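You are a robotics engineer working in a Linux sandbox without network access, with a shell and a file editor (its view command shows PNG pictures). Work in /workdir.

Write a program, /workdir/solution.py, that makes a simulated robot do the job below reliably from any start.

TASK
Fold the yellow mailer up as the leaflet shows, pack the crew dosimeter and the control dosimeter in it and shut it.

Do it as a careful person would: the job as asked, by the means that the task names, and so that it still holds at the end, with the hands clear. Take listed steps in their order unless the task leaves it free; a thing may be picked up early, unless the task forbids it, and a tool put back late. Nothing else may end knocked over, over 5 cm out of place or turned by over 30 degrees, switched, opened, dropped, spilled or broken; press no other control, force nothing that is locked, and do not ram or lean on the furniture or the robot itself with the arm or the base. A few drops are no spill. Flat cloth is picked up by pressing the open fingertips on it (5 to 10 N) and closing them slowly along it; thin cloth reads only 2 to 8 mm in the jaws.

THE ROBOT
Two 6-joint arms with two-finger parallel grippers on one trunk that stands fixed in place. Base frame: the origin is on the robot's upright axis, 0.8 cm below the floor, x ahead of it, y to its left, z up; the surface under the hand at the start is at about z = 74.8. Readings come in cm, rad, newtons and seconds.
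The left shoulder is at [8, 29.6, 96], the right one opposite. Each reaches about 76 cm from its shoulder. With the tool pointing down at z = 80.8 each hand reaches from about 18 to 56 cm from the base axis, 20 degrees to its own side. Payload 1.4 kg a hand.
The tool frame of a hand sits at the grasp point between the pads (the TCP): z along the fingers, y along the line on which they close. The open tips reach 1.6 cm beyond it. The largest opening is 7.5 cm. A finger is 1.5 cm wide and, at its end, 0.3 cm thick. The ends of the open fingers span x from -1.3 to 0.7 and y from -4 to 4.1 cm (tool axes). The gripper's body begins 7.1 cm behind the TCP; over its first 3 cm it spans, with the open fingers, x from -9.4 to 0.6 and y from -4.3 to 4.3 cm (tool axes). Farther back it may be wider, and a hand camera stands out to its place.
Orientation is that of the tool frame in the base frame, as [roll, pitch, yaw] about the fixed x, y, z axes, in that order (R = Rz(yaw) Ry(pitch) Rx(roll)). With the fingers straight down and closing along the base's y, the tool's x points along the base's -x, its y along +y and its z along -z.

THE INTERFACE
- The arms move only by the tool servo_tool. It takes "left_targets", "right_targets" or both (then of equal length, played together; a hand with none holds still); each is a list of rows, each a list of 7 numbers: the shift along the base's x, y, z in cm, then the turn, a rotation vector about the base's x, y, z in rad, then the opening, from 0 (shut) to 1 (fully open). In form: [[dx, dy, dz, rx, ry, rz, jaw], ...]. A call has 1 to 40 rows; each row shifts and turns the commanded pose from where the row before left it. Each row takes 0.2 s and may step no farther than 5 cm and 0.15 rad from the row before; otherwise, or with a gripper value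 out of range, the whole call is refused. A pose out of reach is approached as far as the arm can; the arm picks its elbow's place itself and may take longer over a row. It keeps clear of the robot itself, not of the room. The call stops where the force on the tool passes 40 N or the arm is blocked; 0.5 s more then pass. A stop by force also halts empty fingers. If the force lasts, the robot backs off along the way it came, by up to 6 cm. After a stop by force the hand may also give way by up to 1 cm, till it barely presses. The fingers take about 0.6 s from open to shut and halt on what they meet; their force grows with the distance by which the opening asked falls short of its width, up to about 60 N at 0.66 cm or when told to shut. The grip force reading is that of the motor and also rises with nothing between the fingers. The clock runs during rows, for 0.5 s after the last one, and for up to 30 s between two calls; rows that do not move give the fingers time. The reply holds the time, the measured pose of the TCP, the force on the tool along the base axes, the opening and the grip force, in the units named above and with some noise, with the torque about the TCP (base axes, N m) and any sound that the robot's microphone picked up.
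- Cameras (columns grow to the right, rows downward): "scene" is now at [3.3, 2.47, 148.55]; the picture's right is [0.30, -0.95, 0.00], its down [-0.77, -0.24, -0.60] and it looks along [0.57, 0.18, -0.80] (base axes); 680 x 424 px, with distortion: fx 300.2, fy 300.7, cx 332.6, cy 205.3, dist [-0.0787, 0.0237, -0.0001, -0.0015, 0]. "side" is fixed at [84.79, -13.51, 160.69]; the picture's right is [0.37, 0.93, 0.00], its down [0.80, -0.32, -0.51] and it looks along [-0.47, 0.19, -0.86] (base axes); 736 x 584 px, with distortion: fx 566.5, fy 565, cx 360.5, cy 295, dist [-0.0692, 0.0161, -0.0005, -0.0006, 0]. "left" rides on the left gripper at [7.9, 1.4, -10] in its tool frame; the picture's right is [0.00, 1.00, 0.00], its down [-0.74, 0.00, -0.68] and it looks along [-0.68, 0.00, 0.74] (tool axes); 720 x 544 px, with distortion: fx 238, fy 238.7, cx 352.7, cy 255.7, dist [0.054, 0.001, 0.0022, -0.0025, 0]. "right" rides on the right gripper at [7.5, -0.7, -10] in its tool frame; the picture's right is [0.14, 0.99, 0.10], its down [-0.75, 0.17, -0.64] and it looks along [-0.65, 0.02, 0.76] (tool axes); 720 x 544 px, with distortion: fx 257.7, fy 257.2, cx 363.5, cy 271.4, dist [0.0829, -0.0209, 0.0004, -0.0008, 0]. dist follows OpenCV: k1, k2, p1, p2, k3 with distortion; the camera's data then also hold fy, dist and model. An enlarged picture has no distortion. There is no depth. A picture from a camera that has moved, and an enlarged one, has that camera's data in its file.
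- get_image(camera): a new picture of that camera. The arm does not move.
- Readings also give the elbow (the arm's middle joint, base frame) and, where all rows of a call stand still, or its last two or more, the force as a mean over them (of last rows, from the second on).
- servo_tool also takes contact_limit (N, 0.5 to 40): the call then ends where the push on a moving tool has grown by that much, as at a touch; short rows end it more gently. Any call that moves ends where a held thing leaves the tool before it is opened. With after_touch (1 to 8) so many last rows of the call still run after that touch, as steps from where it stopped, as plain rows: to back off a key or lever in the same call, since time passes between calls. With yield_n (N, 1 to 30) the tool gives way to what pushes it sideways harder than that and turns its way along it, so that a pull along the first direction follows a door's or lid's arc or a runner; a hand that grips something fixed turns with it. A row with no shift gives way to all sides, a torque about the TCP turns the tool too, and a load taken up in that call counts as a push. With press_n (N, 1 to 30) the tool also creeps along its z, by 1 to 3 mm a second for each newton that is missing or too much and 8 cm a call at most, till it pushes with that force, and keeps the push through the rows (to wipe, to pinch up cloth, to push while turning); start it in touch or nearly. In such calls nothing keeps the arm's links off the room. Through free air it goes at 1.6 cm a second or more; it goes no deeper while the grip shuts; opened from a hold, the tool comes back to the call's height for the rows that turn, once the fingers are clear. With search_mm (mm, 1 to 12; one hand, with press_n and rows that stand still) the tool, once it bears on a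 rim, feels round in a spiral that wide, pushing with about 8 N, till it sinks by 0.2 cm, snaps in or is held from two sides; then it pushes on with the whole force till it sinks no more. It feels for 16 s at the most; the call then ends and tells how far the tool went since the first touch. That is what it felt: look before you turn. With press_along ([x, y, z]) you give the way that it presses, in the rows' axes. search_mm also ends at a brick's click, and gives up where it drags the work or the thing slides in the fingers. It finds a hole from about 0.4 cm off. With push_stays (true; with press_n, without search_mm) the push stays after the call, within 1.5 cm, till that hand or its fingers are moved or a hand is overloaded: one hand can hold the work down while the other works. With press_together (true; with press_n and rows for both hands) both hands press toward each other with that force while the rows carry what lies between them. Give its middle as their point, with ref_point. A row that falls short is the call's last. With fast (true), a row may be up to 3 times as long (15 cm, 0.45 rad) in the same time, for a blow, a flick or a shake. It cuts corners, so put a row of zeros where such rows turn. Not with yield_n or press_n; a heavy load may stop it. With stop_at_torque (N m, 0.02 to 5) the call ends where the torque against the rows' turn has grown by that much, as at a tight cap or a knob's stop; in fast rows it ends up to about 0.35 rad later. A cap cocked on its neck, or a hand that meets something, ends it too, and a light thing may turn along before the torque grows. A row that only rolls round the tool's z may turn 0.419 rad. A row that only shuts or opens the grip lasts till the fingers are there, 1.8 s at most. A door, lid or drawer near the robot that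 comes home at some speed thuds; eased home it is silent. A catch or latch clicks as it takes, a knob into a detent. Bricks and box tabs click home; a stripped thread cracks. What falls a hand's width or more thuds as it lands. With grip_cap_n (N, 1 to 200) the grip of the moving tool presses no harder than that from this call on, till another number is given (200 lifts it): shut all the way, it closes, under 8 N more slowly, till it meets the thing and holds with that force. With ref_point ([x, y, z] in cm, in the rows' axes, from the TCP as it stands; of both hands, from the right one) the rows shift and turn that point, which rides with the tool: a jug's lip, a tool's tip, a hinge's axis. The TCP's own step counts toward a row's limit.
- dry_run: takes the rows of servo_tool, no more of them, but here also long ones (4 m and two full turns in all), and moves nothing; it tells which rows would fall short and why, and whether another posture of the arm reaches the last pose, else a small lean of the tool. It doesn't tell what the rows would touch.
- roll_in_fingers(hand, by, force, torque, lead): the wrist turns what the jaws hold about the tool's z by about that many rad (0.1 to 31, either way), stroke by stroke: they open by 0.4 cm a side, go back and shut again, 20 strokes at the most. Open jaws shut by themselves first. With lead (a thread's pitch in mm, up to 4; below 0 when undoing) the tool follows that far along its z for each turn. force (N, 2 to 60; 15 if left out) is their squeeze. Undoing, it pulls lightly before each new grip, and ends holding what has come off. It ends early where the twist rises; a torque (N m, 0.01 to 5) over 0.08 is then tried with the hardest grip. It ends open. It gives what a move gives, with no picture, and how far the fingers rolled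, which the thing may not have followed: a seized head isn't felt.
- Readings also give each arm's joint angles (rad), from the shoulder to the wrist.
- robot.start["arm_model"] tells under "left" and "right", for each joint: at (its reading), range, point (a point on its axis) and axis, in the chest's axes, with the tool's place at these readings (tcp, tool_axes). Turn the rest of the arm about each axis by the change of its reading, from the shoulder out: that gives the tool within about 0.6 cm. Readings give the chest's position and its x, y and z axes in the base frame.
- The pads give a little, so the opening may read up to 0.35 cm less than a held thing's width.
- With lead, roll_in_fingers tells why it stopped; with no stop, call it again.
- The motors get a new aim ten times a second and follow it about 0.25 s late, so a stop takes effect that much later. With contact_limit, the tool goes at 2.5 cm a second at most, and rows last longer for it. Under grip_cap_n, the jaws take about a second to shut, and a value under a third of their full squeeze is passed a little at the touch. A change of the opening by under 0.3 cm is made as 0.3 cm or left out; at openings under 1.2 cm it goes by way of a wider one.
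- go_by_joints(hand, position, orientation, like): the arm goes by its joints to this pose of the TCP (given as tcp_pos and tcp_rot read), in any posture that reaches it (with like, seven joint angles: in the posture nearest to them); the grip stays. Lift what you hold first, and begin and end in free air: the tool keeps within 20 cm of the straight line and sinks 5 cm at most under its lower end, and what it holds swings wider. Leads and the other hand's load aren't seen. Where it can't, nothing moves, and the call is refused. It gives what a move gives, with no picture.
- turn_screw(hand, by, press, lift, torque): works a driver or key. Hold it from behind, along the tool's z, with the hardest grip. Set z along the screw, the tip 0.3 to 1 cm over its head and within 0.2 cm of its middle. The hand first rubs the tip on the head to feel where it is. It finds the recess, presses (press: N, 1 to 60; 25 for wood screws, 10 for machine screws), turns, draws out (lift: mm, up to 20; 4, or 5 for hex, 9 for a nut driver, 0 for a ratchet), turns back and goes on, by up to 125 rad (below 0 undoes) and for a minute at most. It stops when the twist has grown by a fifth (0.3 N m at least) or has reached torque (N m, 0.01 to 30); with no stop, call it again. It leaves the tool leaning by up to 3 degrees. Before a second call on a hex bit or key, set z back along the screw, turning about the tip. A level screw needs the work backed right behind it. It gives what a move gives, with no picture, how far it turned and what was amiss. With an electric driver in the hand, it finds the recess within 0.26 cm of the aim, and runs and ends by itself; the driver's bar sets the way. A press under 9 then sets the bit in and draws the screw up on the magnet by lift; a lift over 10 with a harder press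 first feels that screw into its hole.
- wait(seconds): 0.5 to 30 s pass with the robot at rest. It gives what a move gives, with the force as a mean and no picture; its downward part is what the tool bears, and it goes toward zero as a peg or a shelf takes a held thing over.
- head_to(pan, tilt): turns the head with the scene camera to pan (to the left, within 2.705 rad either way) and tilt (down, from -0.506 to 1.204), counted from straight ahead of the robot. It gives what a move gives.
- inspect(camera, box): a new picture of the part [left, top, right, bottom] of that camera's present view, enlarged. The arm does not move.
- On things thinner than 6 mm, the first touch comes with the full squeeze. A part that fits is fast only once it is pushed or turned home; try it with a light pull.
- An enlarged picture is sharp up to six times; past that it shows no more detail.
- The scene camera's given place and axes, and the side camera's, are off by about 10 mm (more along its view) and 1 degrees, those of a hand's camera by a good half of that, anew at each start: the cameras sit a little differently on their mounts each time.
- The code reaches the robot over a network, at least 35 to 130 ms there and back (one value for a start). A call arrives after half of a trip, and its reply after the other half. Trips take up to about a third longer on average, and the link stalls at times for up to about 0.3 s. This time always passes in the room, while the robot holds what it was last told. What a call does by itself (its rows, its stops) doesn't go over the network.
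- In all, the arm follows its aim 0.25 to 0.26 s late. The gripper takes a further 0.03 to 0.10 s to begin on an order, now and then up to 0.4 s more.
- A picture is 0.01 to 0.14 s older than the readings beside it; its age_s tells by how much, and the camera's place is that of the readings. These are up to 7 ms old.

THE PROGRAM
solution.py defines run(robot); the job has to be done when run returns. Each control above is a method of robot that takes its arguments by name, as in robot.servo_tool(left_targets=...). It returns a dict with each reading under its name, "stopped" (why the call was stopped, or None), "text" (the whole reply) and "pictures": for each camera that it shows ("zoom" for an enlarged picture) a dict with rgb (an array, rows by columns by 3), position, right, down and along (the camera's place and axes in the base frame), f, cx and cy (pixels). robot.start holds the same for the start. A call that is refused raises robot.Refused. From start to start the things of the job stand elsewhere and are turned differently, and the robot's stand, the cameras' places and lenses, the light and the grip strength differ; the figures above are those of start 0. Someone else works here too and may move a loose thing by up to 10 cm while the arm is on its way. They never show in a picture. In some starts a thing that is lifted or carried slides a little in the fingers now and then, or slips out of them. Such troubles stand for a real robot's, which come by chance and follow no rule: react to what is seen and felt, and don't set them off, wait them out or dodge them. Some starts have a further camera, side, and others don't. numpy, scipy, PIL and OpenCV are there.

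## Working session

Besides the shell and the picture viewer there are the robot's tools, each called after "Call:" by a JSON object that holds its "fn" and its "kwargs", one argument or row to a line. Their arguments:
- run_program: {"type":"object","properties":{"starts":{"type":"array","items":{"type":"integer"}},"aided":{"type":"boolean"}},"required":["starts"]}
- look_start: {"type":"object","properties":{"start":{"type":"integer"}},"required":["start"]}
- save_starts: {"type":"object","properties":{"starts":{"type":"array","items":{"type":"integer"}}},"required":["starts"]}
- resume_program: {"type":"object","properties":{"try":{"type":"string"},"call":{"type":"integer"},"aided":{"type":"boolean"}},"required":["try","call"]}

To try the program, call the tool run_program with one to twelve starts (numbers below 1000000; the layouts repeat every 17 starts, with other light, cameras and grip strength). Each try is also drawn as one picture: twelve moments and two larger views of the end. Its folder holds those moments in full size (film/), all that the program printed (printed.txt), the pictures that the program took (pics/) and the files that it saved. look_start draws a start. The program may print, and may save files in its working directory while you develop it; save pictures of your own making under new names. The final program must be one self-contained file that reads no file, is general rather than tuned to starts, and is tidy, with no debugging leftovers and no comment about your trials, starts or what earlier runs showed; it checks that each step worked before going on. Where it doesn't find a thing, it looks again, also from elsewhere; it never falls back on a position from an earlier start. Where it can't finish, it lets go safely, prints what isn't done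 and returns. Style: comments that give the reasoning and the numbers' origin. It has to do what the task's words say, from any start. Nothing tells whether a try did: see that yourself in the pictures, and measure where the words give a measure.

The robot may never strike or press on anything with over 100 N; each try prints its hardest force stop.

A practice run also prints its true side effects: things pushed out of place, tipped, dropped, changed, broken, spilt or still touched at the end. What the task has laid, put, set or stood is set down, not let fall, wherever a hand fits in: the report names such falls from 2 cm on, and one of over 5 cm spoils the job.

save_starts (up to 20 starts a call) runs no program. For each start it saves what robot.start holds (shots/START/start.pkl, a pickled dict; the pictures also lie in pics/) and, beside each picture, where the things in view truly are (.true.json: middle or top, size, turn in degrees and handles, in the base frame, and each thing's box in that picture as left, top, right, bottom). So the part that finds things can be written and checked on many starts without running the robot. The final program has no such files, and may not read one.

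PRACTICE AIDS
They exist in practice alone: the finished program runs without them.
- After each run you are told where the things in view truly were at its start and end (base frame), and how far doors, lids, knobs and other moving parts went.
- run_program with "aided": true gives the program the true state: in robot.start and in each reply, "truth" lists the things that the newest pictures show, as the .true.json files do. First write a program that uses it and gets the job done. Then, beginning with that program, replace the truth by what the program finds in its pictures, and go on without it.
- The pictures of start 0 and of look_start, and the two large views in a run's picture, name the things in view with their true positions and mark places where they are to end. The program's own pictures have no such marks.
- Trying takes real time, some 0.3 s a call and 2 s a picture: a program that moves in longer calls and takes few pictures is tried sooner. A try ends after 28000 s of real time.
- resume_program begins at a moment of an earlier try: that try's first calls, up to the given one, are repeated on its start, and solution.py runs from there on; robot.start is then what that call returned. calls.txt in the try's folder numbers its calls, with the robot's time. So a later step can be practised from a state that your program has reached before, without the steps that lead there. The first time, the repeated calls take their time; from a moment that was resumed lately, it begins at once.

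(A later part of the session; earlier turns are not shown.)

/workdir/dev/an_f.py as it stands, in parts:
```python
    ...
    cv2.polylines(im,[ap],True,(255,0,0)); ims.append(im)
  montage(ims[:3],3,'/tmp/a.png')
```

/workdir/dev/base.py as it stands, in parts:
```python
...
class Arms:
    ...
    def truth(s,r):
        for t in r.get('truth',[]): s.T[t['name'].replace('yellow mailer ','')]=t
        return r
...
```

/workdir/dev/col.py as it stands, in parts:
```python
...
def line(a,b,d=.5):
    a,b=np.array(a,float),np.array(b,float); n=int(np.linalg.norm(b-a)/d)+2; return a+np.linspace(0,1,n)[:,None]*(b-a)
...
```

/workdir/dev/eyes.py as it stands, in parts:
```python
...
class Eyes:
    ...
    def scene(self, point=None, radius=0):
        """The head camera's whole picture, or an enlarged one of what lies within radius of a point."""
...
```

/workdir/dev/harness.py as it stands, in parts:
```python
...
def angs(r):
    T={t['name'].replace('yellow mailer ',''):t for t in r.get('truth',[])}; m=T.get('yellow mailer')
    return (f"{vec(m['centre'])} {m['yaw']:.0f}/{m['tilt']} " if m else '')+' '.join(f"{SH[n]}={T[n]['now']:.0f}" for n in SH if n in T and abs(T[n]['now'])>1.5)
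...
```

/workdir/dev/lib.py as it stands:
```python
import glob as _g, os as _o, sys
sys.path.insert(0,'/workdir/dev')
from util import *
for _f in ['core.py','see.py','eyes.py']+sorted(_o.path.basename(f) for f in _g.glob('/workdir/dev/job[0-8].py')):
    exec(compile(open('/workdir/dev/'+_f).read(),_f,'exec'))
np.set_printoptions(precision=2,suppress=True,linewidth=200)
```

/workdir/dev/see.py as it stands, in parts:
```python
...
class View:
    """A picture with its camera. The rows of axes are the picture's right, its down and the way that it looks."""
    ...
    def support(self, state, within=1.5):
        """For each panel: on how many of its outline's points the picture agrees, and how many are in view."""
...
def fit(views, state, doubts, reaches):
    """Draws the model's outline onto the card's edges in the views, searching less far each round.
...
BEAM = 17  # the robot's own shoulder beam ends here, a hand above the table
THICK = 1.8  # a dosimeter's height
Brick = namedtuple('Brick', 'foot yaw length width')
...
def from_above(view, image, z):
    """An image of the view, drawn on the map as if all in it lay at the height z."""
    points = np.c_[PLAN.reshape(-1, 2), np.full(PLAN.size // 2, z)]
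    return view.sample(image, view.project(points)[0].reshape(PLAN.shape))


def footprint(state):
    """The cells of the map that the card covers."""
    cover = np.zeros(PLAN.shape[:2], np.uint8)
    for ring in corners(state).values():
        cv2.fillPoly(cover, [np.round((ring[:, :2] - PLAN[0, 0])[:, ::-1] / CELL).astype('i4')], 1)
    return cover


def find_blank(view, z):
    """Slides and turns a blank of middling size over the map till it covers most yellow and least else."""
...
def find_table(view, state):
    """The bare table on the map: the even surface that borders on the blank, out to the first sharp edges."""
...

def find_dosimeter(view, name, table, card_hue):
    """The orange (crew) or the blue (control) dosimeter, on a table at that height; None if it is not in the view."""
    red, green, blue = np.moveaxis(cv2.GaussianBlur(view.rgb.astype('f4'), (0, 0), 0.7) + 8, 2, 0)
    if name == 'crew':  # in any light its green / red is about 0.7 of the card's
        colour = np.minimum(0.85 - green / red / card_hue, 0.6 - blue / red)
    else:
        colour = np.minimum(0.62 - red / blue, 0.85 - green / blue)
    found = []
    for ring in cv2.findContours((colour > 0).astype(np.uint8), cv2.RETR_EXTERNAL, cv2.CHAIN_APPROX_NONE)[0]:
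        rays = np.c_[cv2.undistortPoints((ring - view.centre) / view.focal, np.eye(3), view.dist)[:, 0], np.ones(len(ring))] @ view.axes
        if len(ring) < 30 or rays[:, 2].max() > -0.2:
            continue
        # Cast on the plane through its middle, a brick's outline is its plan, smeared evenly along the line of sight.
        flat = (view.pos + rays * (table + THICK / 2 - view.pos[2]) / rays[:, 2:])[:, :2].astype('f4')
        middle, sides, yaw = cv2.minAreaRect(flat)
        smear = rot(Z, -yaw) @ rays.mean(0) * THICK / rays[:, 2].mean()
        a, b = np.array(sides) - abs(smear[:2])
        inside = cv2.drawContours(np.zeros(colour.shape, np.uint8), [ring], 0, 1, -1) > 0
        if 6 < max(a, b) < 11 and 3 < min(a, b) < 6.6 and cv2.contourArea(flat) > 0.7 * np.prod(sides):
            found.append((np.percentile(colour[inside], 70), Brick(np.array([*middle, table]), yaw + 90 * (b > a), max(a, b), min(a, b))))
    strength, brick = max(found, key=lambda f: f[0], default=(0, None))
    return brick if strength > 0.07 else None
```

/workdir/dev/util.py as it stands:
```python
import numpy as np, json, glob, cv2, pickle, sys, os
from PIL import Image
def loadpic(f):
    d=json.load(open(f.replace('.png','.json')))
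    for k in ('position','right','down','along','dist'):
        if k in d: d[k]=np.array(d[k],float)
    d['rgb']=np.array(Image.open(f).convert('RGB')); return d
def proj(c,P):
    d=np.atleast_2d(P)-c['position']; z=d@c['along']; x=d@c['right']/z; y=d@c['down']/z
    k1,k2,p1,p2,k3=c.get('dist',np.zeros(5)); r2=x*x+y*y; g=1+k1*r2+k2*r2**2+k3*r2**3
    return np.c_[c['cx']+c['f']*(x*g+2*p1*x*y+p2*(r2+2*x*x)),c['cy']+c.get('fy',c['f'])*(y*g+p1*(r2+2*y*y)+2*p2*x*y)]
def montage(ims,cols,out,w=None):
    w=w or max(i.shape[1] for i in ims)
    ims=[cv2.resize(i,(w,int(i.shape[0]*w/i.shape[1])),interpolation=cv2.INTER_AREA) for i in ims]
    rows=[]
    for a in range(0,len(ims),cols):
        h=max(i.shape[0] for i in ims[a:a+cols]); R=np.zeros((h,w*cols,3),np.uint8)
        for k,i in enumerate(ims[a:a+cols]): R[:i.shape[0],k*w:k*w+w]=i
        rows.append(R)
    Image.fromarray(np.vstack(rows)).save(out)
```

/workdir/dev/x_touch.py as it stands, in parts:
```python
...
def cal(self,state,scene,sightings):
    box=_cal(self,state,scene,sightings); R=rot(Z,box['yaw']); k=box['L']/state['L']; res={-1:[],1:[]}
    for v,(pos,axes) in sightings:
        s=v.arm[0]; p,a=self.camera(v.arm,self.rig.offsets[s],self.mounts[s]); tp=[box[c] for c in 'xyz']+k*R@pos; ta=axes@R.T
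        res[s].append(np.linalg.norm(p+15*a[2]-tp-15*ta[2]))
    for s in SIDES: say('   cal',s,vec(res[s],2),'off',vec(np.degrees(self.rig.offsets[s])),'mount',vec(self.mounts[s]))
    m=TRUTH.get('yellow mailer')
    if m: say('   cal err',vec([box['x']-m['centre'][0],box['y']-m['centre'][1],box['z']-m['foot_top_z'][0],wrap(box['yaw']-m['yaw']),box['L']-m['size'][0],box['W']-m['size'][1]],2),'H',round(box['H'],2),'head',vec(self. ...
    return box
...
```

```bash
cd /workdir; grep -E "cal|cpu|IK|FAIL" runs/052*/log.txt | cut -c9-200
```

```text
_start17/log.txt:   cal -1 [0.15 0.07 0.12 0.09 0.08 0.11 0.10 0.11 0.17] off [0.8 -0.3 0.0 0.2 0.9 0.8] mount [1.2 -0.3 -0.1 -0.5 0.4 -0.2]
_start17/log.txt:   cal 1 [0.15 0.15 0.19 0.05 0.17 0.06 0.04 0.09 0.13] off [-0.4 0.4 -0.6 2.5 1.5 0.6] mount [0.4 -0.1 0.0 0.4 0.4 0.2]
_start17/log.txt:   cal err [-0.85 -0.37 0.07 -0.66 0.22 0.10] H 4.95 head [-1.1 1.1 2.1 -0.1 1.0 -0.0]
_start17/log.txt:   cpu 2.8 box [38.0 10.2 74.9] -25/0 
_start17/log.txt:   IK! touch:5 1 -1
_start17/log.txt:FAILED a place is out of the right hand's reach
_start25/log.txt:   cal -1 [0.20 0.18 0.19 0.03 0.15 0.22 0.09 0.10 0.18] off [-0.8 -0.7 0.2 0.7 1.1 -1.6] mount [-0.0 -0.1 0.4 -0.1 -0.1 0.6]
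_start25/log.txt:   cal 1 [0.16 0.12 0.12 0.07 0.10 0.18 0.07 0.09 0.18] off [1.1 -0.0 -0.7 -1.3 0.2 -0.7] mount [-0.0 -0.3 0.1 0.5 -0.5 -0.2]
_start25/log.txt:   cal err [-0.41 0.85 0.07 0.82 0.27 0.25] H 5.76 head [-1.5 0.8 1.5 -0.6 0.4 0.9]
_start25/log.txt:   cpu 2.7 box [41.9 15.3 74.8] -99/0 
_start25/log.txt:   IK! touch:5 1 -1
_start25/log.txt:FAILED a place is out of the right hand's reach
_start31/log.txt:   cal -1 [0.13 0.16 0.24 0.11 0.10 0.23 0.24 0.08 0.24] off [2.0 0.1 -0.3 -3.0 0.0 0.9] mount [-0.7 -0.5 0.8 -0.8 -0.4 -0.2]
_start31/log.txt:   cal 1 [0.07 0.29 0.14 0.13 0.22 0.27 0.07 0.11 0.13] off [-2.8 0.5 -0.0 2.1 -1.1 0.5] mount [0.0 0.4 -0.1 -0.2 0.1 0.1]
_start31/log.txt:   cal err [-0.53 -1.24 -0.10 -1.76 -0.02 0.03] H 5.55 head [-1.5 -0.6 -0.2 -0.2 1.1 -2.4]
_start31/log.txt:   cpu 3.0 box [43.2 -10.7 73.7] -59/0 
_start31/log.txt:   IK! touch:5 -1 -1
_start31/log.txt:FAILED a place is out of the left hand's reach
```

```bash
cd /workdir; grep -E "touch:6" runs/052*/log.txt | cut -c9-120; cd dev; cat > t_map.py <<'E'
from lib import *
import time
ims=[]
for d in sorted(glob.glob('/workdir/runs/015*')+glob.glob('/workdir/runs/052*')):
    f=[f for f in sorted(glob.glob(d+'/pics/*scene.png')) if '/000' not in f][0]
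    v=View(loadpic(f)); v.doubt=(.01,.01); T=json.load(open(d+'/truth.json'))
    if isinstance(T,list): T={t['name']:t for t in T}
    z=T['yellow mailer']['foot_top_z'][0]
    doubts = dict(x=3, y=3, yaw=6, L=1.5, W=1, H=0.5)
    box = max((fit([v], g, doubts, (10, 8, 5, 3, 2))[0] for g in find_blank(v, z)), key=lambda st: sum(v.support(st).values())[0])
    tab=find_table(v,box); top=from_above(v,v.rgb,z); c=np.median(top[footprint(box)>0],0)+8
    im=top.copy(); cv2.drawContours(im,cv2.findContours(tab,cv2.RETR_LIST,1)[0],-1,(255,0,0),1)
    for n in('crew','control'):
        b=find_dosimeter(v,n,z,c[1]/c[0]); t=T.get(n+' dosimeter')
        e=np.array([box['x'],box['y']])-T['yellow mailer']['centre'][:2]
        print(d[-8:],n,None if b is None else t and ((b.foot[:2]-t['centre'][:2]-e).round(1),round((b.yaw-t['yaw']+90)%180-90,1),np.round([b.length-t['size'][0],b.width-t['size'][1]],1)))
    for y in(-40,0,40): cv2.line(im,(int((y+72)/.4),0),(int((y+72)/.4),240),(0,255,0),1)
    for x in(20,40,60): cv2.line(im,(0,int(x/.4)),(360,int(x/.4)),(0,255,0),1)
    im=np.ascontiguousarray(im[::-1,::-1]); cv2.putText(im,d[-7:],(3,14),0,.5,(255,255,255),1); ims.append(im)
montage(ims,3,'/tmp/a.png',480)
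E
python3 t_map.py
```

```text
_start17/log.txt:67 touch:6 l e[0.1 -0.1 0.0] F[1 1 5] left joints allow a turn about the tool's z of: [2.618, -
_start17/log.txt:73 touch:6 l e[0.1 0.0 0.3] F[-2 2 7] left joints allow a turn about the tool's z of: [2.618, -
_start17/log.txt:80 touch:6 l e[0.1 0.1 0.4] F[-1 -0 6] left joints allow a turn about the tool's z of: [0.873, 
_start25/log.txt:66 touch:6 l e[0.1 -0.2 0.1] F[-1 -0 6] left joints allow a turn about the tool's z of: [2.443,
_start25/log.txt:71 touch:6 l e[0.4 0.1 0.4] F[-1 1 5] left joints allow a turn about the tool's z of: [2.443, -
_start25/log.txt:79 touch:6 l e[0.2 -0.0 0.5] F[-2 -0 5] left joints allow a turn about the tool's z of: [0.698,
5_start0 crew None
5_start0 control None
5_start1 crew None
5_start1 control None
_start12 crew (array([-0.2, -0. ]), np.float64(0.3), array([-0.4, -0.6]))
_start12 control (array([0.2, 0.3]), np.float64(-0.2), array([-0.2, -0.8]))
5_start2 crew (array([ 0.3, -0.2]), np.float64(-1.6), array([-0.6, -0.3]))
5_start2 control (array([-0.4, -0.1]), np.float64(-1.7), array([-0.6, -0.6]))
5_start3 crew None
5_start3 control None
5_start7 crew None
5_start7 control None
_start17 crew (array([ 0.2, -0.3]), np.float64(-0.5), array([-0.8, -0.2]))
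_start17 control (array([-0.4,  0.4]), np.float64(-0.9), array([-0.5, -0.6]))
_start25 crew None
_start25 control None
_start31 crew None
_start31 control (array([-0.4,  0.2]), np.float64(0.7), array([-1. , -0.6]))
```

View /tmp/a.png

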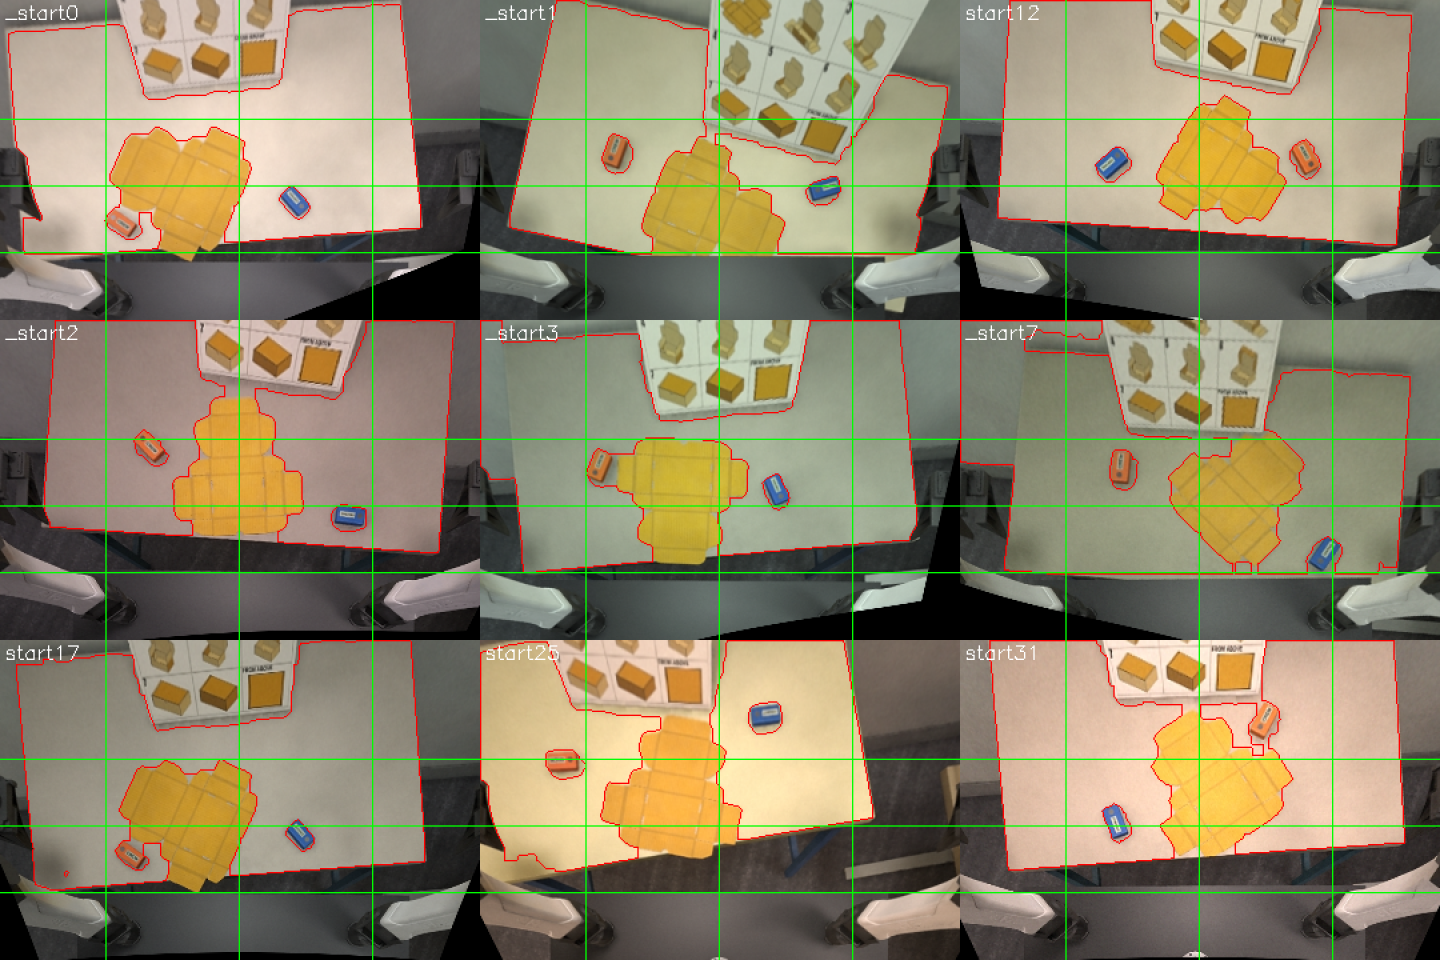

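```bash
cd /workdir/dev; cat > t_dos.py <<'E'
from lib import *
src=open('see.py').read(); src=src[src.index('def find_dosimeter'):].replace("        inside = cv2","        print('     ',name,np.round(middle),np.round([a,b],1),round(cv2.contourArea(flat)/np.prod(sides),2)) if 4<max(a,b)<14 and middle[0]<74 else 0\n        inside = cv2").replace("    return brick if","    print('      strength',round(strength,2))\n    return brick if")
exec(src)
for d in sorted(glob.glob('/workdir/runs/015*[0137]')+glob.glob('/workdir/runs/052*[51]')):
    f=[f for f in sorted(glob.glob(d+'/pics/*scene.png')) if '/000' not in f][0]
    v=View(loadpic(f)); v.doubt=(.01,.01); z=74.5
    doubts = dict(x=3, y=3, yaw=6, L=1.5, W=1, H=0.5)
    box = max((fit([v], g, doubts, (10, 8, 5, 3, 2))[0] for g in find_blank(v, z)), key=lambda st: sum(v.support(st).values())[0])
    top=from_above(v,v.rgb,z); c=np.median(top[footprint(box)>0],0)+8; print(d,c)
    for n in('crew','control'): find_dosimeter(v,n,z,c[1]/c[0])
E
python3 t_dos.py
```

```text
/workdir/runs/015_start0 [233. 177.  77.]
      crew [29. 35.] [7.2 4.2] 0.5
      strength 0
      control [ 35. -17.] [7.5 3.7] 0.63
      strength 0
/workdir/runs/015_start1 [202. 171.  67.]
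      crew [50. 31.] [4.2 7.8] 0.66
      strength 0
      control [ 39. -31.] [4.1 7.5] 0.66
      strength 0
/workdir/runs/015_start3 [207. 183.  64.]
      crew [51. 36.] [3.8 7.6] 0.69
      strength 0
      control [ 44. -17.] [7.6 4.1] 0.68
      strength 0
/workdir/runs/015_start7 [201. 164.  69.]
      crew [51. 23.] [4.5 7.9] 0.63
      strength 0
      control [ 25. -37.] [4.6 8.1] 0.64
      strength 0
/workdir/runs/052_start25 [256. 185.  80.]
      crew [59. 46.] [3.8 7.6] 0.62
      strength 0
      control [ 72. -14.] [2.7 7.6] 0.54
      strength 0
/workdir/runs/052_start31 [262. 209.  91.]
      crew [ 70. -19.] [4.6 8.1] 0.6
      strength 0
      control [40. 25.] [7.8 4.3] 0.83
      strength 0.13
```

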